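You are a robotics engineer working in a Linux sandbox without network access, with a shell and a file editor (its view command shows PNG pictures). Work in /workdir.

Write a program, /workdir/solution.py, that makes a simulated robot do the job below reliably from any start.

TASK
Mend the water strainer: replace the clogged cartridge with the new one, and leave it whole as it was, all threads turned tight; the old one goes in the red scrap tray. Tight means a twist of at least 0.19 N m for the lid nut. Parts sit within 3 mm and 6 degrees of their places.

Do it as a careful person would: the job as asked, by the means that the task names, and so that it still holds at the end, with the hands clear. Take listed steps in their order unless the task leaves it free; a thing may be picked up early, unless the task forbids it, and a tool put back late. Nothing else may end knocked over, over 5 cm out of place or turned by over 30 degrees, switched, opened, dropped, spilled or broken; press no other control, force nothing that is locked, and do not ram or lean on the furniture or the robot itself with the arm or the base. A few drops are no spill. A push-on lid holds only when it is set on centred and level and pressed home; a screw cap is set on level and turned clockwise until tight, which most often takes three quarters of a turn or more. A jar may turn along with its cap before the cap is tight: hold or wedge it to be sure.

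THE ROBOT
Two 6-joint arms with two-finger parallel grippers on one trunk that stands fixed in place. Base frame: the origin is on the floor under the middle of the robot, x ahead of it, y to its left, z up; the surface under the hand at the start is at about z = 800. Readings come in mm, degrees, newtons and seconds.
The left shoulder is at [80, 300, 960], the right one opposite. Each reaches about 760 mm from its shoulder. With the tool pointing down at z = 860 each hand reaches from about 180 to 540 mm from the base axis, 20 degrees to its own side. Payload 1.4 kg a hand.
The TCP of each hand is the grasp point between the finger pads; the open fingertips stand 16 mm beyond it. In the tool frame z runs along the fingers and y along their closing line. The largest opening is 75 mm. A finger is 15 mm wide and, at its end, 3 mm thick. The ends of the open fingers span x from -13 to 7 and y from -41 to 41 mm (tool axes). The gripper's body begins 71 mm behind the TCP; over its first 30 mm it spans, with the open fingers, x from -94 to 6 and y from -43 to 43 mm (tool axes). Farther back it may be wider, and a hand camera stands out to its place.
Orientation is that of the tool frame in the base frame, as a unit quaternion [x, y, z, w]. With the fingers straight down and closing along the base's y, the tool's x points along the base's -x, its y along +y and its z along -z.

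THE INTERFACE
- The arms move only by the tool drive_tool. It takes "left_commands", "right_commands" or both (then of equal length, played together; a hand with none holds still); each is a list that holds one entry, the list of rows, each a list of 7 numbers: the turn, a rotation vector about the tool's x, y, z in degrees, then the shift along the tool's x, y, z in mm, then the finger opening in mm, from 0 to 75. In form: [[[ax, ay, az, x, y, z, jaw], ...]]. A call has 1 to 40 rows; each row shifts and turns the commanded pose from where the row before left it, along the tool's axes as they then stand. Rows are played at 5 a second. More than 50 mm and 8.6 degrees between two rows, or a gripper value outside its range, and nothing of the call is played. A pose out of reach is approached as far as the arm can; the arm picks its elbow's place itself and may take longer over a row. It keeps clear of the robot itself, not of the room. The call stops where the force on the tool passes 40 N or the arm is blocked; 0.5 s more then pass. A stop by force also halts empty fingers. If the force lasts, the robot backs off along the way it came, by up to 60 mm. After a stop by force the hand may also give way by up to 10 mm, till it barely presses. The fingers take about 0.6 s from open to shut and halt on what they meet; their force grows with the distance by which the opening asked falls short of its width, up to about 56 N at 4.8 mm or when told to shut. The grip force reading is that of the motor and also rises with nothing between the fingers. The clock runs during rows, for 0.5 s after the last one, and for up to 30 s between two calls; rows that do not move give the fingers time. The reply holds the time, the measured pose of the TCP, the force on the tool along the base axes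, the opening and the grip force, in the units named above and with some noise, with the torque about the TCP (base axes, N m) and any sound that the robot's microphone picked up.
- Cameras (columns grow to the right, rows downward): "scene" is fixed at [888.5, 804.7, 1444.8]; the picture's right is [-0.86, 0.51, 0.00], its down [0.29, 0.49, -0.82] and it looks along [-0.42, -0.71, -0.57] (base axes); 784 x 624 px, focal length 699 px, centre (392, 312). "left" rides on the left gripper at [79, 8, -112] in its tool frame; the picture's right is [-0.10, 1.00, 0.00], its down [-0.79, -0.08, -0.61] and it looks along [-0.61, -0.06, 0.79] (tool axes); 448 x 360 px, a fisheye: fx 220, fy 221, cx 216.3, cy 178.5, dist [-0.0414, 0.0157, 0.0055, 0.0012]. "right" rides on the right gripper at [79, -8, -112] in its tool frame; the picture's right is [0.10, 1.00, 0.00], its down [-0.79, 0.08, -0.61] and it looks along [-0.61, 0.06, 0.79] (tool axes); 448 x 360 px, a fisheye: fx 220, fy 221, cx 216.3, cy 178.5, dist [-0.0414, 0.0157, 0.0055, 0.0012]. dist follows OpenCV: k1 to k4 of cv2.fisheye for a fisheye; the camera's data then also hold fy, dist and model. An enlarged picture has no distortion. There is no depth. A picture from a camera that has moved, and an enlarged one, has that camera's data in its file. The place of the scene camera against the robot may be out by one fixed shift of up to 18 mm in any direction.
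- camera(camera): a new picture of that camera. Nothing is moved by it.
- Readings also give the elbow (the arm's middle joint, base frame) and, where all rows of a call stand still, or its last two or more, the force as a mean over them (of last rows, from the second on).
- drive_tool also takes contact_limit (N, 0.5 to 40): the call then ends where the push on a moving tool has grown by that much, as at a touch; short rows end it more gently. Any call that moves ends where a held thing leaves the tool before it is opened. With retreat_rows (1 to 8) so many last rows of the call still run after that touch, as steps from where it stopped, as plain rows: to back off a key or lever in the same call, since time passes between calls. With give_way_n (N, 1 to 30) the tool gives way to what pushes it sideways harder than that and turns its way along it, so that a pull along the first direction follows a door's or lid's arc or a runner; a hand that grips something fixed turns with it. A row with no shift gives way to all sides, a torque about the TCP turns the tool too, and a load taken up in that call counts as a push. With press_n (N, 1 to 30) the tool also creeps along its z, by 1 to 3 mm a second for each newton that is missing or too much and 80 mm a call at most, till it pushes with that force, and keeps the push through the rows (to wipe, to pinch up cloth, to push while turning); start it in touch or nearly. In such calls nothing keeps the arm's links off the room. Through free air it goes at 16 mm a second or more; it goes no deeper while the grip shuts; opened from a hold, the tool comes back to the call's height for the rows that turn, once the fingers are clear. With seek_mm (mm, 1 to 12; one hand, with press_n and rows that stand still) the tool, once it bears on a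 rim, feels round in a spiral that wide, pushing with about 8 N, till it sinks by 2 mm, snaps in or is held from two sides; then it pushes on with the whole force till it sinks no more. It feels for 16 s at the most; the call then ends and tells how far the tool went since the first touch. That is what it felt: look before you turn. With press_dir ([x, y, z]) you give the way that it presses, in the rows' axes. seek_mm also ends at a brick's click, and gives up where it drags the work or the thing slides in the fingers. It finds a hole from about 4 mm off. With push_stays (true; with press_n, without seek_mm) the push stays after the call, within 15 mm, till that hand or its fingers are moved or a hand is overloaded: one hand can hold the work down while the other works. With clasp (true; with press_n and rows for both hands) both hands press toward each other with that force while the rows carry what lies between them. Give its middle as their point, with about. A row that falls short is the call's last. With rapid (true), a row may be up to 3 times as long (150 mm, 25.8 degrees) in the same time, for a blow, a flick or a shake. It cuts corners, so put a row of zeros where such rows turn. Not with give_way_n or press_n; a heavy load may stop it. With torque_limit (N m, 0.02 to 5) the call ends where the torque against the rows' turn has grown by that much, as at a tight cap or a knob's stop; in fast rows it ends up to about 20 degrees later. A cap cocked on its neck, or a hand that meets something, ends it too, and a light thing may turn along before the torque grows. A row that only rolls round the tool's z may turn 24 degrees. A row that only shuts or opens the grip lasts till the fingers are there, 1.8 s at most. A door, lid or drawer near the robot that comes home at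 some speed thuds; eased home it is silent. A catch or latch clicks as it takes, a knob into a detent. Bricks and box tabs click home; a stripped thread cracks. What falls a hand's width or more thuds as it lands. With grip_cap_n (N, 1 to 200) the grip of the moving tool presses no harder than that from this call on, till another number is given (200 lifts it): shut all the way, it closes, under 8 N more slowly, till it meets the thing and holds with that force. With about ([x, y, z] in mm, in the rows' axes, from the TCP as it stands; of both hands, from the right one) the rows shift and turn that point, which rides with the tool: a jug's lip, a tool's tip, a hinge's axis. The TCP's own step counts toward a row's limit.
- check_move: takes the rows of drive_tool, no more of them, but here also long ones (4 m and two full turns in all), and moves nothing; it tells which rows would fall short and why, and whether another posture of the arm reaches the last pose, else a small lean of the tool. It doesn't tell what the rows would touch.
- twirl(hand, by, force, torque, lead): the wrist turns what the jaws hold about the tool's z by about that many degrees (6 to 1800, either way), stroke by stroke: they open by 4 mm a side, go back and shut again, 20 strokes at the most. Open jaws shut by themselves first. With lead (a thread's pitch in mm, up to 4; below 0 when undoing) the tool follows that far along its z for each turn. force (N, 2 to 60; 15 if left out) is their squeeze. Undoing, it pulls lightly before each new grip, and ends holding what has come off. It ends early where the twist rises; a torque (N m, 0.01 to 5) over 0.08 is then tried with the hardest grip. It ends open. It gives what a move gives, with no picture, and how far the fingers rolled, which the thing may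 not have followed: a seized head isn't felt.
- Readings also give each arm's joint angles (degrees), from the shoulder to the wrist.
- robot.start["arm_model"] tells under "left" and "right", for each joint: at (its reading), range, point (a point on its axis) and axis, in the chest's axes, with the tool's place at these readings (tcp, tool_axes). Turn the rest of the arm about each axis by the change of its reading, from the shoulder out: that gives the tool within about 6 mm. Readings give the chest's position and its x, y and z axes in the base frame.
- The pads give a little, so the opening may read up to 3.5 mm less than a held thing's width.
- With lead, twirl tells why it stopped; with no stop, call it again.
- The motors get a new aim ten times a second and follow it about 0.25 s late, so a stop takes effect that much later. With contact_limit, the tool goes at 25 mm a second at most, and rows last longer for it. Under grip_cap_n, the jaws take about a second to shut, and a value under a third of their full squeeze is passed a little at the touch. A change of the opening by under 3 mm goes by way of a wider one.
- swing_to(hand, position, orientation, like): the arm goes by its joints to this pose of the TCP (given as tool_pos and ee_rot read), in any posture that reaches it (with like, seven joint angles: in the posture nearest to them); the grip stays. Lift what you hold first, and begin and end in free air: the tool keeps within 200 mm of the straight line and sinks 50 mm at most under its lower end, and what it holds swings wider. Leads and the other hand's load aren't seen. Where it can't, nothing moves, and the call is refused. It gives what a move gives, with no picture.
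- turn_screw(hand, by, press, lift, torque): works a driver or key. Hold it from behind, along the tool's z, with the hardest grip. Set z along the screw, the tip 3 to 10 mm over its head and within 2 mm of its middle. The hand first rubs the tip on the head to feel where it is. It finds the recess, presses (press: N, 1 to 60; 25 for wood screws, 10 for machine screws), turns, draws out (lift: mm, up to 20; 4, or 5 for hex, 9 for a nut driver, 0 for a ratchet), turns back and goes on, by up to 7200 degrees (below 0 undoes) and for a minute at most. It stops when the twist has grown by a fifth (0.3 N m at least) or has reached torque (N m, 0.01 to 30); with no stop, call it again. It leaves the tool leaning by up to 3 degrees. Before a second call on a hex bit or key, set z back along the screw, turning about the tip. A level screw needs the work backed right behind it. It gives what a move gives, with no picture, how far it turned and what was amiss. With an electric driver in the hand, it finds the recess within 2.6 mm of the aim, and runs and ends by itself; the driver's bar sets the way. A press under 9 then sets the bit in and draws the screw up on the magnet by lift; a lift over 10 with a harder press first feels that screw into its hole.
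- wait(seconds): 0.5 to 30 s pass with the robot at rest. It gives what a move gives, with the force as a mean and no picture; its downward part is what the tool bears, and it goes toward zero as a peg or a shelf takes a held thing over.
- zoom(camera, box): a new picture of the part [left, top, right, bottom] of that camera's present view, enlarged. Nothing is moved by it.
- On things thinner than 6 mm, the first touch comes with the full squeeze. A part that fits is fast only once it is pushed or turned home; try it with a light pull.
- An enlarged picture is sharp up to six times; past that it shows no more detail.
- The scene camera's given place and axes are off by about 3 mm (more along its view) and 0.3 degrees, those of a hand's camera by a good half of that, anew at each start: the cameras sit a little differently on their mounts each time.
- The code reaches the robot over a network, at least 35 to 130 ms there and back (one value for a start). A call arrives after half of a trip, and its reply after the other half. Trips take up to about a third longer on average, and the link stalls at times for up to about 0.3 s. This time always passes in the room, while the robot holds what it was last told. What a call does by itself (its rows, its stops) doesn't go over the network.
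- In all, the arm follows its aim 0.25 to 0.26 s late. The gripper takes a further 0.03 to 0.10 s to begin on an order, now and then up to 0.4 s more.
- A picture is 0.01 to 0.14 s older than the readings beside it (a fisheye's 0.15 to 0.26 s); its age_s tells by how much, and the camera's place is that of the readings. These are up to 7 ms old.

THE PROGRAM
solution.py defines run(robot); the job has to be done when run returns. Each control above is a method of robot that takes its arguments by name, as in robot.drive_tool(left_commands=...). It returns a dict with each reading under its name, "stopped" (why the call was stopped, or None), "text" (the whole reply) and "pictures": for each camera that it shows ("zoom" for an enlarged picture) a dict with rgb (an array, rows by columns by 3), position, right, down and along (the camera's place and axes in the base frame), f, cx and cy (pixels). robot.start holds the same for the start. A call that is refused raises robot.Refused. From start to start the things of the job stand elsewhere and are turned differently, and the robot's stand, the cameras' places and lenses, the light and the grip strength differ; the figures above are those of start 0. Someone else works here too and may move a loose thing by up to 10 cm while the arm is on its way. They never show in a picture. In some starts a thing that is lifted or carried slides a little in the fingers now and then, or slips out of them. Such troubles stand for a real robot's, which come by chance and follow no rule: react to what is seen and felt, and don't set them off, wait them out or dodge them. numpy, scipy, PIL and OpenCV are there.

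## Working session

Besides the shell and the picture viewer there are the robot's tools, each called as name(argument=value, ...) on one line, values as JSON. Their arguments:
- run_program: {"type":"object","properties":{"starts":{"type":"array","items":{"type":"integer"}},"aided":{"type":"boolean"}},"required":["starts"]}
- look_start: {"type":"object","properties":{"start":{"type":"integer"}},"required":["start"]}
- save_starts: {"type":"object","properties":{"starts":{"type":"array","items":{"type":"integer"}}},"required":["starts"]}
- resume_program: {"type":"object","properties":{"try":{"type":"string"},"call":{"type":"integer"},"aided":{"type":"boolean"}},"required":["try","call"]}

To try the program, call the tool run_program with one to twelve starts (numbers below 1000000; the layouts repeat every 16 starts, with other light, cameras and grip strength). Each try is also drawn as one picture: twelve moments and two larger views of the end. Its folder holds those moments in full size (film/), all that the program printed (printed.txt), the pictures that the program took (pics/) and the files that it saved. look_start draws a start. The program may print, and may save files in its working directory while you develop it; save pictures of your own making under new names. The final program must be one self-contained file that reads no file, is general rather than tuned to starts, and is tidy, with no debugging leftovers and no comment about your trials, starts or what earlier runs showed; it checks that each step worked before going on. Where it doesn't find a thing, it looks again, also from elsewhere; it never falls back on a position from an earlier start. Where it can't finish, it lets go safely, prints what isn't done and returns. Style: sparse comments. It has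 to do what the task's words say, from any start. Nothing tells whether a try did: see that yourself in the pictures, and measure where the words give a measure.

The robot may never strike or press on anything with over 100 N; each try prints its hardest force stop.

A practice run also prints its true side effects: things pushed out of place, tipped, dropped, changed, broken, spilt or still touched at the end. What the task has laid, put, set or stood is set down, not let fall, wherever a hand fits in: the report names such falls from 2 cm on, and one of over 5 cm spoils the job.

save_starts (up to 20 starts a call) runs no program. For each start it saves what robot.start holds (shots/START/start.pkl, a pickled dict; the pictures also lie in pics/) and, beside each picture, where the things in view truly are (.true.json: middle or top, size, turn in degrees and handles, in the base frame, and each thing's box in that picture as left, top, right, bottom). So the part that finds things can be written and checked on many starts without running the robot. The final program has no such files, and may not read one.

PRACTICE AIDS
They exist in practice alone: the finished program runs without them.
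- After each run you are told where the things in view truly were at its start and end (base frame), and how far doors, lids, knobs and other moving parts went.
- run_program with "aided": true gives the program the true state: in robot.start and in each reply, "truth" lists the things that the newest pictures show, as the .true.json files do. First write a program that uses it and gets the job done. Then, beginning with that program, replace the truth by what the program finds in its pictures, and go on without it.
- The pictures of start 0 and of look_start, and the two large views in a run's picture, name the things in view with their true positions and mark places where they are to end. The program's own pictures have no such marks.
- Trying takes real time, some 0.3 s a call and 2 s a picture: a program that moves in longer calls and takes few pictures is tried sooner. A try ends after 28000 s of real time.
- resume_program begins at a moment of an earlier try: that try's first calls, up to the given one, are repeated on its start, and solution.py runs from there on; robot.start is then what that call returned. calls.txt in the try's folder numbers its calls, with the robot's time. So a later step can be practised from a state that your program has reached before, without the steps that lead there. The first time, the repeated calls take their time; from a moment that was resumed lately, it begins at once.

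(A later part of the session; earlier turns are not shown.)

```bash
cd /workdir && ls && wc -l src/*.py && cat mk.sh && cat src/d_job.py
```

```text
__pycache__
cal.pkl
calib.py
ed.py
ex2.py
ex3.py
ex4.py
exlib.py
hy.pkl
kin.py
lib.py
mk.sh
mock.py
pics
runs
sheet.py
shots
solution.py
src
src_v14
src_x3
start0
t1.py
t10.py
t11.py
t12.py
t13.py
t14.py
t15.py
t2.py
t3.py
t4.py
t5.py
t6.py
t7.py
t8.py
t9.py
tools.py
v
vis.py
  117 src/a_geom.py
  371 src/b_vision.py
  265 src/c_arm.py
  677 src/d_job.py
   51 src/dev.py
    1 src/e_all.py
   14 src/e_survey.py
   23 src/e_x4.py
   37 src/x1.py
   48 src/x2.py
   81 src/x3.py
 1685 total
#!/bin/bash
cd /workdir/src; cat a_geom.py b_vision.py c_arm.py dev.py "$@" > ../solution.py; python3 -m py_compile ../solution.py


# ---------------------------------------------------------------- the job

LEAN = 10      # at this lean the wrist stands right over the pinch point
SWING = 95     # half a stroke on a nut, in degrees
THREAD = 1440  # degrees from home to free
TIGHT = .19    # N m
LEVEL = 888    # fingers and loads cross the bench above this height
STRAINER = (72, 28, 66)
PARK = {'right': hand_pose([245, -330, 995], 0, LEAN), 'left': hand_pose([235, 300, 1000], 0, LEAN)}
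GATE = hand_pose([235, 80, 990], -20, LEAN)    # the left hand's way round the leaflet
LOOKOUTS = {'right': [([260, -110, 985], 10), ([270, -270, 985], 0), ([280, 20, 975], 30), ([370, -150, 960], 15)],
            'left': [([235, 80, 985], -20), ([260, -10, 975], -30), ([340, 60, 960], -10)]}
RETRY_OFFSETS = [(0, 0), (0, 0), (1.3, 0), (-1.3, 0), (0, 1.3), (0, -1.3)]


class Part:
    """A loose thing: half length, half width and height, and where and how wide it is gripped."""

    def __init__(self, name, shape, size, guesses, pinch=0, width=0, sag=0):
        self.name, self.shape, self.size, self.guesses = name, shape, size, guesses
        self.pinch, self.width, self.sag = pinch, width, sag
        self.T = None
        self.round = size[0] == size[1]


def upright(point, yaw=0):
    return pose([point[0], point[1], TABLE], yawed(yaw))


class Job:
    def __init__(self, robot):
        self.right, self.left = self.arms = [Arm(robot, 'right'), Arm(robot, 'left')]
        self.arm, self.calibrated = None, set()
        self.strainer = Whereabouts(self.arms)
        self.bare = np.zeros(GRID.shape[:2], bool)
        self.nuts = {end: Part('a nut', nut_shape, (13, 13, 16), nut_guesses, 11, 23.5) for end in (1, -1)}
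        self.lid = Part('the lid', lid_shape, (70, 26, 24), lid_guesses, 18, 43.6, .13)
        self.old = Part('the old cartridge', cartridge_shape, (16, 16, 50), old_guesses, 45, 30.6)
        self.new = Part('the new cartridge', cartridge_shape, (16, 16, 50), new_guesses, 45, 30.4)
        self.tray = Part('the tray', tray_shape, (61, 60, 30), tray_guesses)
        self.lid_on, self.home, self.loose = True, {1, -1}, set()
        self.turned = {1: 0, -1: 0}
        self.held = self.grip = None

    def steps(self):
        return [('find the parts', self.survey),
                ('take off the first nut', lambda: self.take_off_nut(1)),
                ('take off the second nut', lambda: self.take_off_nut(-1)),
                ('take off the lid', self.take_off_lid),
                ('scrap the old cartridge', self.scrap_old),
                ('fit the new cartridge', self.fit_new),
                ('put the lid back', self.fit_lid),
                ('screw on the second nut', lambda: self.screw_on(-1)),
                ('screw on the first nut', lambda: self.screw_on(1))]

    def on_strainer(self, x, z):
        return carry(self.strainer.T, [x, 0, z])

    # ------------------------------------------------------------ getting about

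    def clear_start(self):
        self.right.move(raised(self.right.T, max(0, 930 - self.right.pinch[2])), PARK['right'], step=30, still=0)
        left = self.left
        if left.pinch[2] < 970:
            heading, radius = left.heading(left.pinch), np.linalg.norm((left.pinch - left.shoulder)[:2])
            low = raised(left.T, max(0, 915 - left.pinch[2]))
            last = -np.degrees(np.arcsin(min(1, (left.shoulder[1] - 100) / radius)))
            arc = [pose(left.shoulder * [1, 1, 0] + yawed(a - heading) @ (low[:3, 3] - left.shoulder * [1, 1, 0]), low[:3, :3])
                   for a in np.arange(heading, last, -4)]
            left.move(low, step=10)
            left.move(*arc, GATE, step=30, still=0)
        left.move(PARK['left'], step=30, still=0)

    def rise(self):
        arm = self.arm
        lack = LEVEL + (max(0, self.held.pinch - 12) if self.held else 0) - arm.pinch[2]
        if lack > 6:
            arm.move(arm.within_reach(raised(arm.T, lack + 3)), step=10, still=1)

    def travel(self, T, **options):
        """Goes up, across and down to the pose."""
        self.rise()
        lack = LEVEL + (max(0, self.held.pinch - 12) if self.held else 0) - carry(T, PINCH)[2]
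        above = self.arm.within_reach(raised(T, max(0, lack)))
        if lack > 6:
            self.arm.move(above, step=30, still=1, **options)
            self.arm.move(T, step=12)
        else:
            self.arm.move(above, step=30, **options)

    def stow(self):
        if self.arm:
            self.rise()
            self.arm.move(*[GATE] * (self.arm is self.left), PARK[self.arm.side], step=35, still=0)
            self.arm = None

    def use(self, arm):
        if arm is self.arm:
            return
        self.stow()
        self.arm = arm
        if arm is self.left:
            arm.move(GATE, step=35, still=0)
        if arm not in self.calibrated:
            self.seek_strainer(here=False)
            self.calibrated.add(arm)

    def choose(self, stations, arms=None, leans=(10, 15, 20, 25, 30, 35, 40)):
        """The arm and the least lean that reach all these points, each with its hand heading or None."""
        def room(arm, lean):
            return min(arm.room(arm.joints_for(hand_pose(p, arm.heading(p) if yaw is None else yaw, lean)))
                       for p, yaw in stations)
        for enough in (10, 0):
            for lean in leans:
                rooms = {arm: room(arm, lean) for arm in arms or self.arms}
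                arm = max(rooms, key=lambda a: min(rooms[a], 15) + 3 * (a is self.arm and rooms[a] > enough))
                if rooms[arm] > enough:
                    log('choose', arm.side, lean, '%.1f' % rooms[arm])  # DEV
                    return arm, lean
        raise Trouble('neither arm reaches the work')

    # ------------------------------------------------------------ looking

    def overviews(self, here=True):
        """Whole pictures: from where the hand is, then from the lookouts."""
        for lookout in [None] * here + LOOKOUTS[self.arm.side]:
            if lookout:
                self.travel(hand_pose(*lookout, 20))
            view = self.look()
            shot('over', view)  # DEV
            yield view

    def look(self, points=None):
        view = self.arm.look(points)
        if self.held:
            view.cover(corners(self.arm.frame @ self.grip, self.held.size, 1))
        return view

    def seek_strainer(self, here=True):
        shape = strainer_shape(self.lid_on, self.home, self.loose)
        for overview in self.overviews(here):
            for point in brass_patches(overview)[:3]:
                T = upright(point, self.strainer.x[2])
                view = self.look(corners(T, (85, 85, 66)))
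                fit = locate(view, shape, T, (40, 40, 25, 5, 5, 90), 44, range(-90, 90, 10), (-18, 0, 18), 4)
                fit = locate(view, shape, fit.T, (15, 15, 15, 4, 4, 5), 8, (-3, 0, 3))
                shot('seek', view, fit); log('seek %.2f' % fit.score, fit.T[:3, 3], yaw_of(fit.T), tilt_of(fit.T), tr('body'))  # DEV
                if fit.score > .62:
                    fit.spread *= 6
                    self.strainer.loosen(100)
                    self.strainer.update(self.arm, fit)
                    return
        raise Trouble('the strainer is not to be seen')

    def sight(self, reach=6):
        """Brings the strainer's place up to date with a picture from the hand."""
        shape = strainer_shape(self.lid_on, self.home, self.loose)
        for margin in (reach, 36):
            T = self.strainer.T
            view = self.look(corners(T, STRAINER, margin))
            spread = (-1, 0, 1) if margin > 10 else (0,)
            fit = locate(view, shape, T, (15, 15, 15, 5, 5, 5), margin, 5 * np.array(spread), 10 * np.array(spread),
                         max(2.5, margin / 10))
            shot('s', view, fit); log('   sight %.2f' % fit.score, gap(T, fit.T), self.arm.mount, self.strainer.x)  # DEV
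            if fit.score > .62:
                self.strainer.update(self.arm, fit)
                return view
        raise Trouble('the strainer is not where it was')

    def hover(self, target, **options):
        """Travels to a pose that is given against the strainer, and makes sure of it."""
        for _ in range(3):
            before = target()
            self.travel(before, **options)
            self.sight(20)
            if np.linalg.norm(gap(self.arm.T, self.arm.within_reach(target()))[:3]) < 12:
                return
        raise Trouble('the hand does not get over the strainer')

    def examine(self, part, T, reach):
        """Fits the part's shape to an enlarged picture of the place T on the bench."""
        T = raised(upright(T[:3, 3], yaw_of(T)), 2 * (part is self.new))
        view = self.look(corners(T, part.size, reach))
        turns = (0,) if part.round else range(-48, 48, 6) if reach > 15 else (-5, 0, 5)
        fit = locate(view, part.shape, T, (reach, reach, 4, 1.5, 1.5, .1 if part.round else 30), reach, turns,
                     (-8, 0, 8) if part.round else (0,), min(4, part.size[1] / 8))
        shot('ex', view, fit); log('   examine', part.name, '%.2f' % fit.score, gap(T, fit.T), fit.T[:3, 3])  # DEV
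        return fit

    def spot(self, part, overview):
        """Tries the likeliest places of the part in a whole picture."""
        others = [p.T for p in self.nuts.values() if p is not part and p.T is not None]
        fits = []
        for T in part.guesses(overview, part.T)[:4]:
            if all(np.linalg.norm(gap(T, S)[:2]) > 18 for S in others):
                fits.append(self.examine(part, T, 16))
                if fits[-1].score > .62:
                    break
        best = max(fits, key=lambda fit: fit.score, default=None)
        if best and best.score > .52:
            part.T = best.T
            return True
        return False

    def find(self, part):
        """Looks where the part was, then all round; tells whether it was still there."""
        if part.T is not None:
            fit = self.examine(part, part.T, 14)
            if fit.score > .5:
                part.T = fit.T
                return True
        if not any(self.spot(part, overview) for overview in self.overviews()):
            raise Trouble(part.name + ' is not to be seen')
        return False

    def holds(self, part):
        return abs(self.arm.width - part.width) < 4

    def check_hold(self):
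        """Measures how the part lies in the fingers."""
        arm, part = self.arm, self.held
        if not self.holds(part):
            raise Trouble(part.name + ' is not in the fingers')
        if part is self.old:
            return
        T = arm.frame @ self.grip
        view = arm.look(corners(T, part.size, 8))
        sigma = (3, 3, 3, 3, 3, .1 if part.round else 3)
        fit = locate(view, part.shape, T, sigma, 6, lifts=(-4, 0, 4), step=1.5)
        shot('held', view, fit); log('   held', part.name, '%.2f' % fit.score, gap(T, fit.T), 'tilt %.1f' % tilt_of(fit.T), arm.width)  # DEV
        if fit.score > .5:
            self.grip = inv(arm.frame) @ fit.T

    # ------------------------------------------------------------ handling

    def carrying(self, point, yaw):
        """The hand pose that stands the held part upright at this point."""
        return pose(point, yawed(yaw)) @ inv(pose(self.arm.mount) @ self.grip)

    def settle_on(self, target, look, tolerance=1.6):
        """Brings the open fingers to the target, by looking and correcting."""
        arm = self.arm

        def error():
            return carry(target(), PINCH) - arm.pinch

        for k in range(6):
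            look()
            log('   settle', error())  # DEV
            if np.abs(error()).max() > 14:
                break
            if np.linalg.norm(error()[:2]) < tolerance + .3 * k and abs(error()[2]) < 2.6 + .3 * k:
                return
            if abs(error()[2]) > 2.6:
                arm.dip(-error()[2])
            if np.linalg.norm(error()[:2]) > tolerance:
                arm.nudge(arm.pinch, error()[:2])
        raise Trouble('the fingers do not get round the part')

    def take_up(self, part, T):
        self.held, self.grip, part.T = part, inv(self.arm.frame) @ T, None
        self.arm.sag = part.sag

    def grasp(self, part, T):
        self.arm.rest(0, 2)
        log('grasp', part.name, self.arm.width, self.arm.force)  # DEV
        if not self.holds(part):
            raise Trouble('the fingers missed ' + part.name)
        self.take_up(part, T)

    def release(self):
        part, self.held, self.arm.sag = self.held, None, 0
        self.arm.rest(part.width + 18, 2)

    def fetch(self, part, stations, facing=None):
        """Picks the part off the bench with an arm that also reaches the stations."""
        def target(height):
            point = carry(part.T, [0, 0, height])
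            return hand_pose(point, facing(point) if facing else self.arm.heading(point), lean)

        def look():
            fit = self.examine(part, part.T, 10)
            if fit.score < .45:
                raise Trouble(part.name + ' is not where it was')
            part.T = fit.T

        for _ in range(4):
            if part.T is None:
                self.find(part)
            arm, lean = self.choose([(carry(part.T, [0, 0, z]), None) for z in (part.pinch, part.pinch + 30)] + stations)
            self.use(arm)
            self.travel(target(LEVEL - TABLE), jaw=part.width + 26)
            if self.find(part):
                arm.move(target(part.size[2] + 20), step=12)
                if self.find(part):
                    break
        else:
            raise Trouble(part.name + ' is not where it was')
        arm.move(target(part.pinch + 1), step=8)
        self.settle_on(lambda: target(part.pinch), look)
        T = pose(part.T[:3, 3], yawed(yaw_of(arm.T) + 180 if part.round else yaw_of(part.T)))
        self.grasp(part, T)
        self.rise()

    def free_spot(self, part, arm, near, yaws):
        """The pose on bare bench, within the arm's reach, that leaves most room round the part."""
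        rows = self.bare.sum(1)
        bench = self.bare & np.maximum.accumulate(rows > .4 * rows.max())[:, None]
        clear = cv2.distanceTransform(bench.astype(np.uint8), cv2.DIST_L2, 5) * CELL
        clear = np.minimum(clear, distance_from(self.strainer.T, (100, 26)) - 15)
< truncated lines 368-381 >
...ic(self, T, part)  # DEV
        if room < part.size[1] + 6:
            raise Trouble('there is no room on the bench for ' + part.name)
        return T

    def lid_yaws(self, arm):
        base = self.strainer.x[2]
        square = wrap(self.square_to(base)(self.on_strainer(0, 0)) - base)
        return [base + d for d in (0, -20, 20, -40, 40, -60, 60, -80, 80)
                if abs(wrap(base + d + square - arm.heading(self.on_strainer(0, 0)))) < 80]

    def square_to(self, yaw, arm=None):
        """Gives for a point the hand heading that closes the fingers along a thing with this heading."""
        def facing(point):
            heading = (arm or self.arm).heading(point)
            return heading + wrap(yaw + 90 - heading, 180)
        return facing

    def park(self):
        """Sets the held part down on a bare piece of bench."""
        arm, part = self.arm, self.held
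        near = arm.pinch
        for tries in range(4):
            T = self.free_spot(part, arm, near, [0] if part.round else self.lid_yaws(arm))
            yaw = arm.heading(T[:3, 3]) if part.round else yaw_of(T)
            self.travel(self.carrying(T[:3, 3] + UP * (LEVEL - TABLE - 10), yaw))
            view = self.look()
            shot('spot', view)  # DEV
            footprint = distance_from(T, part.size) < 12
            taken = footprint & view.plan(0)[1] & ~bare_bench(view)
            if taken.sum() < .12 * footprint.sum() or tries == 3:
                break
            self.bare &= ~taken
        self.check_hold()
        arm.move(self.carrying(T[:3, 3] - UP * 2, yaw), step=9)
        log('set', (arm.frame @ self.grip)[:3, 3], arm.force)  # DEV
        self.release()
        part.T = upright((arm.frame @ self.grip)[:3, 3], yaw)
        self.rise()
        arm.rest(rows=2)
        self.find(part)

    def insert(self, x, yaw, mouth, seat):
        """Lowers the held part at x along the strainer, from the height `mouth` to the height `seat`."""
        arm, part = self.arm, self.held

        def goal(z):
            return self.carrying(self.on_strainer(x, z), yaw())

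        def foot():
            return (arm.frame @ self.grip)[:3, 3]

        def height():
            return foot()[2] - TABLE

        self.hover(lambda: goal(max(mouth + 20, 78)))
        for offset in RETRY_OFFSETS:
            self.check_hold()
            arm.move(goal(mouth + 8), step=8)
            for k in range(12):
                self.sight()
                above = height() - mouth
                arc = arm.levers(foot())[:3, 1]
                error = self.on_strainer(x, 0)[:2] + offset - foot()[:2] + arc[:2] / arc[2] * (above + 1)
                if not part.round:
                    error = np.r_[error, wrap(yaw() - yaw_of(arm.frame @ self.grip))]
                log('   servo', '%.1f' % above, error)  # DEV
                if not 1.5 < above < 13:
                    arm.dip(above - 7)
                elif np.linalg.norm(error) > .6 + .08 * k:
                    arm.nudge(foot(), error)
                else:
                    break
            arm.dip(height() - max(seat, mouth - 9), 3)
            self.sight()
            log('dipped', '%.1f' % (height() - mouth), foot() - self.on_strainer(x, 0), arm.force, tr(part.name[-3:], 'nuts'))  # DEV
            if height() < mouth - 4:
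                if height() > seat + 2:
                    arm.move(goal(seat - 3), step=5)
                    self.sight()
                log('lowered', '%.1f' % (height() - seat), foot() - self.on_strainer(x, 0), arm.force, tr(part.name[-3:], 'nuts'))  # DEV
                if height() > seat + 2:
                    arm.dip(height() - seat + 4, 2)
                    self.sight()
                    log('pressed', '%.1f' % (height() - seat), foot() - self.on_strainer(x, 0), arm.force)  # DEV
                if height() < seat + 3:
                    return self.release()
            arm.move(goal(mouth + 20), step=6)
            self.sight()
        raise Trouble(part.name + ' does not go in')

    # ------------------------------------------------------------ the nuts

    def nut_stations(self, end):
        return [(self.on_strainer(end * STUD_X, z), None) for z in (60, 80)]

    def on_nut(self, end, angle, z=None):
        point = self.on_strainer(end * STUD_X, z or LID_TOP + 11.5 + np.clip(self.turned[end], 0, THREAD) / 360)
        return hand_pose(point, self.arm.heading(point) + angle, LEAN)

    def hand_angle(self):
        return wrap(yaw_of(self.arm.T) + 180 - self.arm.heading(self.arm.pinch))

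    def roll(self, end, to, per=8, **options):
        """Turns the hand about the stud to this angle from the arm's heading."""
        start = self.hand_angle()
        angles = np.linspace(start, to, int(abs(to - start) / per) + 2)[1:]
        self.arm.swivel([self.on_nut(end, angle) for angle in angles], **options)

    def nut_foot(self, end):
        """The height at which a nut sits on this stud, or None if none is seen there."""
        view = self.sight()
        T = pose(self.on_strainer(end * STUD_X, LID_TOP + 2))
        fit = locate(view, nut_shape, T, (.7, .7, 4, 1, 1, .1), 1, lifts=(-2, 0, 2), step=1)
        shot('foot', view, fit); log('   foot %.2f' % fit.score, fit.T[:3, 3] - self.on_strainer(end * STUD_X, 0), '%.0f' % self.turned[end])  # DEV
        return fit.T[2, 3] - TABLE if fit.score > .5 else None

    def straddle(self, end, start):
        """Puts the open fingers round a nut, after trying the stroke out above it."""
        arm = self.arm
        self.hover(lambda: self.on_nut(end, 0, 84), jaw=44)
        for angle in (-start, 0, start):
            self.roll(end, angle, 16, rapid=True, still=4)
            self.nut_foot(end)
        arm.move(arm.within_reach(self.on_nut(end, start), 4), jaw=41, step=8)
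        self.settle_on(lambda: self.on_nut(end, start), self.sight)

    def regrip(self, end, start):
        self.arm.rest(41)
        self.strainer.loosen(.3)
        self.roll(end, start, 16, rapid=True, still=4)
        self.settle_on(lambda: self.on_nut(end, start), self.sight, 2.2)

    def grip_nut(self, end):
        self.arm.rest(0)
        if not self.holds(self.nuts[end]):
            raise Trouble('the fingers missed a nut')

    def stroke(self, end, to, **options):
        start = self.hand_angle()
        try:
            self.roll(end, to, learn=False, still=1, **options)
        finally:
            self.turned[end] += self.hand_angle() - start
        log('stroke %.0f' % self.turned[end], self.arm.width, self.on_strainer(end * STUD_X, 0) - self.arm.pinch, self.arm.force, self.arm.torque * 100, nut_truth(self, end))  # DEV
        if not self.holds(self.nuts[end]):
            raise Trouble('the fingers slipped off a nut')

    def take_off_nut(self, end):
        if end in self.home | self.loose:
            self.use(self.choose(self.nut_stations(end), leans=[LEAN])[0])
            self.unscrew(end)
        if self.held:
            self.park()

    def unscrew(self, end):
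        arm = self.arm
        self.straddle(end, -SWING)
        self.home.discard(end)
        self.loose.add(end)
        for _ in range(14):
            self.grip_nut(end)
            if self.turned[end] + 2 * SWING < THREAD + 40:
                self.stroke(end, SWING)
            else:
                T = pose(self.on_strainer(end * STUD_X, 53.6), yawed(yaw_of(arm.T) + 180))
                before, grip = arm.pinch[2], inv(arm.frame) @ T
                self.stroke(end, SWING, draw=20)
                log('drawn', arm.pinch[2] - before, arm.force)  # DEV
                if arm.pinch[2] < before + 14:
                    arm.dip(arm.pinch[2] - before - 26, 2)
                log('lift', arm.pinch[2] - before, arm.force)  # DEV
                if arm.pinch[2] > before + 7:
                    self.loose.discard(end)
                    self.take_up(self.nuts[end], arm.frame @ grip)
                    return self.rise()
            self.regrip(end, -SWING)
        raise Trouble('a nut does not come off')

    def screw_on(self, end):
        if end not in self.loose:
            if not self.held:
                self.fetch(self.nuts[end], self.nut_stations(end))
            self.insert(end * STUD_X, lambda: self.arm.heading(self.on_strainer(end * STUD_X, 0)), STUD_TOP, 54)
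            self.loose.add(end)
            self.turned[end] = THREAD
        self.straddle(end, SWING)
        self.grip_nut(end)
        idle = [.06]
        while self.turned[end] > 45:
            if self.hand_angle() < 0:
                self.regrip(end, SWING)
                self.grip_nut(end)
            to = max(-SWING, self.hand_angle() - self.turned[end] + 35)
            try:
                self.stroke(end, to, press=4 * (self.turned[end] > THREAD - 500), torque_limit=.3)
            except Trouble:
                self.turned[end] = 0
                raise
            idle.append(self.arm.torque[2])
        self.tighten(end, np.median(idle))

    def tighten(self, end, idle):
        """Turns on in small steps till the twist is well over what the task asks."""
        arm, angle, firm = self.arm, self.hand_angle(), 0
        for _ in range(150):
            twist = arm.torque[2] - idle
            firm = firm + 1 if twist > TIGHT + .05 else 0
            if firm > 5 or firm > 1 and twist > TIGHT + .14:
                break
            if angle < -SWING:
                self.regrip(end, SWING)
                self.grip_nut(end)
                angle = self.hand_angle()
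            angle -= np.clip((TIGHT + .16 - twist) / .03, 2.5, 12)
            self.stroke(end, angle)
        else:
            raise Trouble('a nut does not come tight')
        arm.rest(44, 2)
        self.turned[end] = 0
        self.rise()
        foot = self.nut_foot(end)
        if foot is not None and foot > LID_TOP + 2.5:
            raise Trouble('a nut is not down on the lid')
        self.loose.discard(end)
        self.home.add(end)

    # ------------------------------------------------------------ the other steps

    def survey(self):
        self.use(self.right)
        self.hover(lambda: hand_pose(self.on_strainer(0, 130), self.arm.heading(self.on_strainer(0, 0)), LEAN))
        self.bare |= bare_bench(self.look())
        for k, overview in enumerate(self.overviews(here=False)):
            self.bare |= bare_bench(overview)
            missing = [part for part in (self.tray, self.new) if part.T is None and not self.spot(part, overview)]
            if k >= 2 and not missing:
                break
        for part in missing:
            self.use(self.left)
            self.find(part)
        log('survey', self.tray.T[:3, 3], self.new.T[:3, 3], self.strainer.x, tr('tray', 'new c', 'body'))  # DEV
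        arm = self.lid_arm()[0]
        self.lid.T = self.free_spot(self.lid, arm, self.on_strainer(0, 0), self.lid_yaws(arm))

    def lid_arm(self):
        return self.choose([(self.on_strainer(0, z), None) for z in (60, 96)])

    def take_off_lid(self):
        if self.lid_on:
            arm, lean = self.lid_arm()
            self.use(arm)

            def target(z):
                point = self.on_strainer(0, z)
                return hand_pose(point, self.square_to(self.strainer.x[2])(point), lean)

            self.hover(lambda: target(88), jaw=66)
            arm.move(target(61), step=8)
            self.settle_on(lambda: target(60), self.sight)
            self.grasp(self.lid, raised(self.strainer.T, BODY_TOP))
            self.lid_on = False
            arm.move(target(98), step=6)
            self.sight()
        if self.held:
            self.park()

    def scrap_old(self):
        middle = self.tray.T[:3, 3]
        arm, lean = self.choose([(self.on_strainer(0, z), None) for z in (52, 100)] +
                                [(middle + UP * z, None) for z in (48, 100)])
        self.use(arm)

        def target(z):
            point = self.on_strainer(0, z)
            return hand_pose(point, arm.heading(point), lean)

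        self.hover(lambda: target(88), jaw=54)
        arm.move(target(54), step=8)
        self.settle_on(lambda: target(53), self.sight)
        self.grasp(self.old, pose(self.on_strainer(0, WELL_FLOOR), yawed(yaw_of(arm.T) + 180)))
        for z in (62, 78, 100):
            arm.move(target(z), step=6)
            log('pull', arm.pinch - self.on_strainer(0, 0), arm.force, tr('clog', 'body'))  # DEV
        self.sight()
        shot('old', arm.look(corners(arm.frame @ self.grip, self.old.size, 8)))  # DEV
        self.check_hold()
        for _ in range(3):
            middle = self.tray.T[:3, 3] * [1, 1, 0] + [0, -12, TABLE]
            self.travel(self.carrying(middle + UP * 76, arm.heading(middle) / 2))
            if self.find(self.tray):
                break
        middle = self.tray.T[:3, 3] + [0, -12, 0]
        self.check_hold()
        arm.move(self.carrying(middle + UP * 2, arm.heading(middle) / 2), step=9)
        log('set', (arm.frame @ self.grip)[:3, 3], arm.force, tr('clog', 'tray'))  # DEV
        self.release()
        self.rise()
        shot('tray', self.look(corners(self.tray.T, self.tray.size))); log(tr('clog', 'tray'))  # DEV

    def fit_new(self):
        if not self.held:
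            self.fetch(self.new, [(self.on_strainer(0, z), None) for z in (52, 100)])
        self.insert(0, lambda: self.arm.heading(self.on_strainer(0, 0)), BODY_TOP, WELL_FLOOR)
        self.rise()
        self.sight(); log(tr('new c', 'body'))  # DEV

    def fit_lid(self):
        if not self.held:
            self.fetch(self.lid, [(self.on_strainer(0, z), None) for z in (60, 96)],
                       lambda point: self.square_to(yaw_of(self.lid.T))(point))
        self.insert(0, lambda: self.strainer.x[2], STUD_TOP, BODY_TOP)
        self.lid_on = True
        self.rise()
        self.sight(); log(tr('r lid', 'body'))  # DEV

    # ------------------------------------------------------------ trouble

    def recover(self):
        arm = self.arm
        if self.held and not self.holds(self.held):
            self.held, arm.sag = None, 0
        if not self.held:
            arm.rest(max(arm.width, 44), 2)
        self.rise()
        if not arm.in_step:
            arm.resync()
        self.seek_strainer()


def run(robot):
    robot = Spy(robot)  # DEV
    job = Job(robot)
    job.clear_start()
    steps = job.steps()
    steps = dev_steps(job, steps)  # DEV
    for k, (name, step) in enumerate(steps):
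        log('=====', name)  # DEV
        for tries in range(3):
            try:
                if tries:
                    job.recover()
                step()
                break
            except (Trouble, robot.Refused) as trouble:
                log('TROUBLE', trouble, tb())  # DEV
                reason = trouble
        else:
            print('Stopped: %s. Not done: %s.' % (reason, ', '.join(name for name, _ in steps[k:])))
            break
    job.stow()
    log('end', tr('nuts', 'r lid', 'body', 'cartridge'))  # DEV
```

```bash
cd /workdir && sed -n 268,288p src/d_job.py; cat src/c_arm.py src/dev.py src/e_all.py
```

```text
        log('grasp', part.name, self.arm.width, self.arm.force)  # DEV
        if not self.holds(part):
            raise Trouble('the fingers missed ' + part.name)
        self.take_up(part, T)

    def release(self):
        part, self.held, self.arm.sag = self.held, None, 0
        self.arm.rest(part.width + 18, 2)

    def fetch(self, part, stations, facing=None):
        """Picks the part off the bench with an arm that also reaches the stations."""
        def target(height):
            point = carry(part.T, [0, 0, height])
            return hand_pose(point, facing(point) if facing else self.arm.heading(point), lean)

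        def look():
            fit = self.examine(part, part.T, 10)
            if fit.score < .45:
                raise Trouble(part.name + ' is not where it was')
            part.T = fit.T



# ---------------------------------------------------------------- one arm

FRICTION = np.array([.3, 1.1, 1.05, .85, .55, .65])
PLAY = np.array([.16, .05, .05, .09, .14, .07])
HEAVY = np.array([0, 1, 1, 0, 0, 0], bool)
ELBOW_UP = np.array([0, 35, 70, 65, 90, 0.0])


class Arm:
    """Moves a hand to true poses, allowing for the joints' friction, play and offsets."""

    def __init__(self, robot, side):
        self.robot, self.side = robot, side
        self.chain = Chain(robot.start, side)
        self.shoulder = self.chain.points[0]
        self.bias, self.slack, self.mount = np.zeros(6), np.zeros(6), np.zeros(3)
        self.lag = {1: FRICTION.copy(), -1: -FRICTION}
        self.q = self.chain.q0.copy()
        self.take(robot.start)
        self.aim, self.anchor, self.in_step = self.q.copy(), self.q.copy(), True
        self.sag, self.sightings = 0, []
        self.jaw = min(self.width, 75.0)
        self.lens = View(robot.start['pictures'][side], inv(self.read))
        self.camera_error(robot.start['pictures'][side])

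    def take(self, reply):
        def get(name):
            return reply[f'{self.side}_{name}']
        self.reply = reply
        self.read = pose(get('tool_pos'), Rotation.from_quat(get('ee_rot')).as_matrix())
        joints = np.array(get('joint angles'))[Chain.MOVING]
        q = self.chain.inverse(self.read, joints)
        q = joints if q is None else q
        self.slack = np.clip(self.slack + q - self.q, -PLAY, PLAY)
        self.q, self.width = q, get('grip_width')
        self.force = np.array(reply.get(f'{self.side}_mean force', get('ft_force')))
        self.torque = np.array(get('ft_torque'))

    @property
    def T(self):
        return self.chain.forward(self.q + self.bias - self.slack)

    @property
    def pinch(self):
        return carry(self.T, PINCH)

    @property
    def frame(self):
        """The hand's pose as its camera has it."""
        return self.T @ pose(self.mount)

    def levers(self, point, q=None):
        """How a point riding on the hand shifts and turns for a degree of each joint."""
        T, J = self.chain.forward((self.q if q is None else q) + self.bias, True)
        return np.vstack([J[:3] + np.radians(np.cross(J[3:].T, point - T[:3, 3])).T, J[3:]])

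    def heading(self, point):
        return np.degrees(np.arctan2(point[1] - self.shoulder[1], point[0] - self.shoulder[0]))

    def joints_for(self, T, seed=None):
        """The readings at which the hand truly has this pose, or None."""
        if seed is None:
            heading, seed = self.heading(T[:3, 3]), ELBOW_UP.copy()
            seed[[0, 5]] = np.array([heading, wrap(heading + 180 - yaw_of(T))]) * np.sign(self.chain.axes[0][2])
        q = self.chain.inverse(T, seed + self.bias)
        return None if q is None else q - self.bias

    def room(self, q):
        """Degrees left to the nearest limit."""
        if q is None:
            return -99.0
        return min((q - self.chain.low).min(), (self.chain.high - q).min(), (q[2] - 20) / 2)

    def within_reach(self, T, room=6):
        """The pose, drawn toward the shoulder as far as is needed to keep the elbow bent."""
        inward = -2 * yawed(self.heading(T[:3, 3]))[:, 0]
        for k in range(80):
            if self.room(self.joints_for(shifted(T, k * inward))) > room:
                return shifted(T, k * inward)
        raise Trouble('a pose is out of reach')

    def route(self, path):
        qs = [self.q]
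        for T in path:
            qs.append(self.joints_for(T, qs[-1]))
            if self.room(qs[-1]) < -2:
                raise Trouble('a pose is out of reach')
        return qs[1:]

    def lead(self, q, way=np.zeros(6)):
        """The aim that brings the joints to q when they move this way; an idle shoulder and elbow keep their place."""
        lag = np.select([way > 0, way < 0], [self.lag[1], self.lag[-1]], (self.lag[1] + self.lag[-1]) / 2)
        aim = np.where(HEAVY & (way == 0), self.anchor, q) + lag + self.droop(q)
        return np.clip(aim, self.chain.low + .3, self.chain.high - .3)

    def droop(self, q):
        return self.sag * self.levers(carry(self.chain.forward(q + self.bias), PINCH), q)[2] if self.sag else 0

    def play(self, aims, jaw=None, **options):
        self.jaw = self.jaw if jaw is None else jaw
        rows, before = [], self.chain.forward(self.aim)
        for aim in aims:
            for T in line(before, self.chain.forward(aim), 45, 25 if options.get('rapid') else 8.4):
                step = inv(before) @ T
                rows.append([float(v) for v in (*rotvec(step[:3, :3]), *step[:3, 3], self.jaw)])
                before = T
        self.aim = aims[-1]
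        t0, q0 = NOW[0], self.q  # DEV
        for k in range(0, len(rows), 40):
            self.take(self.robot.drive_tool(**{f'{self.side}_commands': [rows[k:k + 40]]}, **options))
            if self.reply['stopped'] or 'out of reach' in self.reply['text']:
                log('STOP', self.reply['stopped'], self.reply['text'][:300], self.reply['text'][-300:])  # DEV
                self.aim, self.anchor, self.in_step = self.q.copy(), self.q.copy(), False
                raise Trouble('a move was stopped')
        note(self, q0, aims, t0, options)  # DEV
        if NOW[0] - t0 > len(rows) * .2 + 2.2: log('   SLOW', len(rows), '%.1f' % (NOW[0] - t0), self.q)  # DEV

    def drive(self, qs, still=3, learn=True, **options):
        """Runs through these joint readings, each aim leading by the friction of its joint."""
        way, run, last, aims = np.zeros(6), np.zeros(6), self.q.copy(), []
        for q in qs:
            moved = np.abs(q - last) > .2
            new = np.where(moved, np.sign(q - last), way)
            run = np.where(new == way, run, 0) + np.abs(q - last) * moved
            way, last = new, np.where(moved, q, last)
            aims.append(self.lead(q + way * PLAY, way))
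        self.play(aims + aims[-1:] * still, **options)
        self.anchor = np.where(way == 0, self.anchor, self.q)
        self.slack = np.where(run > 1.2, way * PLAY, self.slack)
        if learn and still > 1:
            for s in (1, -1):
                k = (way == s) & (run > 1.2)
                self.lag[s][k] += .3 * np.clip(self.aim - self.q - self.droop(self.q) - self.lag[s], -.8, .8)[k]

    def move(self, *poses, step=20.0, **options):
        path = [self.T]
        for T in poses:
            path += line(path[-1], T, step)
        self.drive(self.route(path[1:]), **options)

    def swivel(self, path, press=0, draw=0, **options):
        """Turns the hand about a pinch point with the wrist; the shoulder may press, or draw up toward the end."""
        q, qs, free = self.q.copy(), [], [0, 3, 4, 5]
        kept = np.eye(6)[[0, 1, 3, 5]]
        kept[2, 3:] = yawed(self.heading(self.pinch))[:, 0]
        up = np.eye(6)[1] / self.levers(self.pinch)[2, 1]
        for k, T in enumerate(path):
            q += up * draw / 8 * (k >= len(path) - 8)
            for _ in range(3):
                now = self.chain.forward(q + self.bias)
                point = carry(now, PINCH)
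                error = np.r_[carry(T, PINCH) - point, gap(now, T)[3:]]
                q[free] += np.linalg.solve(kept @ self.levers(point, q)[:, free], kept @ error)
            qs.append(q - up * press)
        self.drive(qs, **options)

    def dip(self, depth, tries=4):
        """Lowers the hand on a known arc by the shoulder alone, pushing a little harder while it falls short."""
        down = -np.eye(6)[1] / self.levers(self.pinch)[2, 1]
        goal, way = self.pinch[2] - depth, np.sign(depth)
        for k in range(tries):
            left = self.pinch[2] - goal + way * 2 * k
            self.drive([self.q + down * left * f for f in np.linspace(0, 1, int(abs(left) / 3) + 2)[1:]], learn=False)
            if way * (self.pinch[2] - goal) < 1.8:
                return

    def nudge(self, point, error):
        """Shifts a point on the hand by a small (x, y) or (x, y, turn) with the wrist alone."""
        n, before = len(error), self.q
        d = np.zeros(6)
        d[3:3 + n] = np.linalg.solve(self.levers(point)[[0, 1, 5][:n], 3:3 + n], error)
        way = np.sign(d) * (np.abs(d) > [9, 9, 9, .05, .05, .2])
        d = np.where(way == 0, 0, d + way * PLAY - self.slack)
        push = self.lead(before + d, way)
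        self.play([push] * 4 + [self.lead(before + d)])
        for s in (1, -1):
            stuck = s * (self.q - before) < np.minimum(.2, .4 * np.abs(d))
            change = np.where(stuck, s * .25, .4 * (before + d - self.q))
            self.lag[s] = np.clip(self.lag[s] + change * (way == s), s * FRICTION - .8, s * FRICTION + .8)
        log('   nudge', d[3:] * 10, (self.q - before) * 10, self.lag[1][3:] * 10, self.lag[-1][3:] * 10)  # DEV

    def rest(self, jaw=None, rows=1, **options):
        """Stops pushing: the aim goes to where the arm is."""
        self.play([self.lead(self.q)] * rows, jaw, **options)

    def resync(self):
        """After a stop the commanded pose is unknown; a swing to the present pose sets it anew."""
        q, read = self.q, self.read
        self.take(self.robot.swing_to(hand=self.side, position=read[:3, 3].tolist(),
                                      orientation=Rotation.from_matrix(read[:3, :3]).as_quat().tolist(),
                                      like=self.reply[f'{self.side}_joint angles']))
        self.aim, self.anchor, self.in_step = q, self.q.copy(), True

    def camera_error(self, data):
        """The part of the camera's given place that does not ride with the hand, fitted over all its pictures."""
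        self.sightings.append(np.c_[np.eye(3), self.read[:3, :3], data['position'] - self.read[:3, 3]])
        rows = np.vstack(self.sightings)
        weights = np.ones(len(rows))
        for _ in range(3):
            A = np.vstack([rows * weights[:, None], .2 * np.eye(3, 7)])
            x = np.linalg.lstsq(A[:, :6], A[:, 6], rcond=None)[0]
            weights = 1 / np.hypot(1, (rows[:, :6] @ x - rows[:, 6]) / .4)
        if np.abs(rows[-3:, :6] @ x - rows[-3:, 6]).max() > .7: log('   MOVING', rows[-3:, :6] @ x - rows[-3:, 6], x)  # DEV
        return x[:3]

    def look(self, points=None):
        """A picture from the hand, enlarged on the points if any are given."""
        if points is not None:
            u = self.lens.project(carry(inv(self.T), points))
            h, w = self.lens.mask.shape
            half = np.clip(np.ptp(u, axis=0).max() / 2 + 4, 32, 115)
            x, y = np.clip((u.min(0) + u.max(0)) / 2, [half + 40, half], [w - 40 - half, h - half])
            box = [int(v) for v in (x - half, y - half, x + half, y + half)]
            data = self.robot.zoom(camera=self.side, box=box)['pictures']['zoom']
        else:
            data = self.robot.camera(camera=self.side)['pictures'][self.side]
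        view = View(data, self.frame @ inv(self.read) @ pose(-self.camera_error(data)))
        view.cover_fingers(self.T, self.width)
        return view


class Whereabouts:
    """Kalman filter for each arm's joint offsets and camera mount, and the strainer's x, y and heading."""

    def __init__(self, arms):
        self.arms, self.x = arms, np.array([420, 0, -90.0])
        self.P = np.diag([0] * 6 + [1.2] * 3 + [0] * 6 + [1.2] * 3 + [200, 200, 90.0]) ** 2
        for k, arm in enumerate(arms):
            spread = inv(arm.chain.forward(ELBOW_UP, True)[1]) @ np.diag([6, 6, 4, 3, 3, 3.0])
            self.P[9 * k:9 * k + 6, 9 * k:9 * k + 6] = spread @ spread.T

    @property
    def T(self):
        return pose([*self.x[:2], TABLE], yawed(self.x[2]))

    def loosen(self, mm):
        self.P[18:, 18:] += np.diag([mm, mm, .7 * mm]) ** 2

    def update(self, arm, fit):
        """Takes in the strainer's pose as a picture from this arm gave it."""
        k = 9 * self.arms.index(arm)
        in_hand = inv(arm.frame) @ fit.T
        self.P[k:k + 6, k:k + 6] += np.diag([.1, .07, .07, .1, .1, .1]) ** 2
        prior, shift = np.r_[np.concatenate([np.r_[a.bias, a.mount] for a in self.arms]), self.x], np.zeros(21)
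        for step in range(5):
            seen = arm.frame @ in_hand
            H = np.zeros((6, 21))
            H[:, k:k + 6] = -arm.levers(seen[:3, 3])
            H[:3, k + 6:k + 9] = -arm.T[:3, :3]
            H[[0, 1, 5], [18, 19, 20]] = 1
            weight = inv(H @ self.P @ H.T + fit.spread + .01 * np.eye(6))
            off = np.r_[seen[:3, 3] - self.T[:3, 3], rotvec(seen[:3, :3] @ yawed(-yaw_of(seen)))[:2],
                        wrap(yaw_of(seen) - self.x[2])] + H @ shift
            if step == 0 and off @ weight @ off > 30:
                log('   gate', off, off @ weight @ off)  # DEV
                self.loosen(np.abs(off[[0, 1, 5]]).max() * 2)
                self.P[k:k + 6, k:k + 6] += np.eye(6) * (np.abs(off[2:5]).max() / 5) ** 2
                continue
            gain = self.P @ H.T @ weight
            shift = gain @ off
            first, second = self.arms
            first.bias, first.mount, second.bias, second.mount, self.x = np.split(prior + shift, [6, 9, 15, 18])
        self.P -= gain @ H @ self.P

# ---- development hooks
import pickle, os, time
np.set_printoptions(linewidth=200, suppress=True, precision=1)
_out = open('out.txt', 'w', buffering=1); _n = [0]; CALLS = [0]; TRUTH = {}; NOW = [0]
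def log(*a): print('[%d|%.0f]' % (CALLS[0], NOW[0]), *a, file=_out)
def shot(tag, view, *fits):
    im = view.rgb.copy()
    cs, _ = cv2.findContours(view.mask, cv2.RETR_LIST, cv2.CHAIN_APPROX_SIMPLE); cv2.drawContours(im, cs, -1, (0, 255, 255), 1)
    for f in fits:
        for u, h in zip(f.u, f.hits):
            if np.abs(u).max() < 3000: cv2.circle(im, (int(u[0] * 16 - 8), int(u[1] * 16 - 8)), 9, (0, 255, 0) if h > .4 else (255, 0, 0), -1, cv2.LINE_AA, 4)
    cv2.putText(im, '%d %s ' % (CALLS[0], tag) + ' '.join('%.2f' % f.score for f in fits), (5, 18), 0, .6, (255, 255, 0), 2)
    os.makedirs('dbg', exist_ok=True); _n[0] += 1
    cv2.imwrite('dbg/%03d_%d_%s.jpg' % (_n[0], CALLS[0], tag), im[..., ::-1], [cv2.IMWRITE_JPEG_QUALITY, 92])
    d = {k: v for k, v in view.__dict__.items() if k != 'layers'}
    pickle.dump((d, [f.T for f in fits], dict(TRUTH)), open('dbg/%03d_%d_%s.pkl' % (_n[0], CALLS[0], tag), 'wb'))
class Spy:
    def __init__(s, robot): s._r = robot; s.start = robot.start; s.Refused = robot.Refused; s.note(robot.start)
    def note(s, r):
        NOW[0] = r.get('t', NOW[0])
        if 'truth' in r:
            nuts = [o for o in r['truth'] if o['name'] == 'lid nut']
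            TRUTH.update({o['name']: o for o in r['truth']}); TRUTH['nuts'] = nuts
    def __getattr__(s, name):
        def call(**k):
            r = getattr(s._r, name)(**k); CALLS[0] += 1; s.note(r); return r
        return call
def tr(*names):
    out = []
    for n in names:
        for o in (TRUTH.get('nuts', []) if n == 'nuts' else [TRUTH[k] for k in TRUTH if n in k and k != 'nuts' and 'centre' in TRUTH[k]]):
            out.append('%s %s y%d t%d' % (o['name'][-8:], [int(v) for v in o['centre']], o['yaw'], o['tilt']))
    return ' | '.join(out)
import traceback
def tb(): return ' < '.join('%s:%d' % (f.name, f.lineno) for f in traceback.extract_tb(__import__('sys').exc_info()[2])[:0:-1])
def nut_truth(job, end):
    c = job.on_strainer(end * 56, 0); n = TRUTH.get('nuts')
    if not n: return ''
    o = min(n, key=lambda o: np.hypot(*(o['centre'][:2] - c[:2]))); return '%s y%d t%d' % ([int(v) for v in o['centre']], o['yaw'], o['tilt'])
def barepic(job, T, part):
    im = np.dstack([job.bare * 120] * 3).astype(np.uint8)
    im[distance_from(job.strainer.T, (100, 26)) < 0] = (0, 200, 255)
    for o in (job.lid, job.new, job.tray, *job.nuts.values()):
        if o.T is not None: im[distance_from(o.T, o.size) < 0] = (255, 255, 255)
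    im[distance_from(T, part.size) < 0] = (0, 255, 0)
    os.makedirs('dbg', exist_ok=True); _n[0] += 1; cv2.imwrite('dbg/%03d_%d_map.jpg' % (_n[0], CALLS[0]), im[::-1, ::-1])
_notes = open('notes.pkl', 'wb')
def note(arm, q0, aims, t0, options):
    who = [f.name for f in traceback.extract_stack()[-6:-2]]
    pickle.dump(dict(call=CALLS[0], t0=t0, t=NOW[0], side=arm.side, q0=q0, aims=np.array(aims), q=arm.q, force=arm.force, torque=arm.torque, width=arm.width, jaw=arm.jaw, options=options, who=who, up=arm.lag[1].copy(), down=arm.lag[-1].copy(), joints=arm.reply[arm.side + '_joint angles'], read=arm.read), _notes); _notes.flush()
def dev_steps(job, steps): return steps
```

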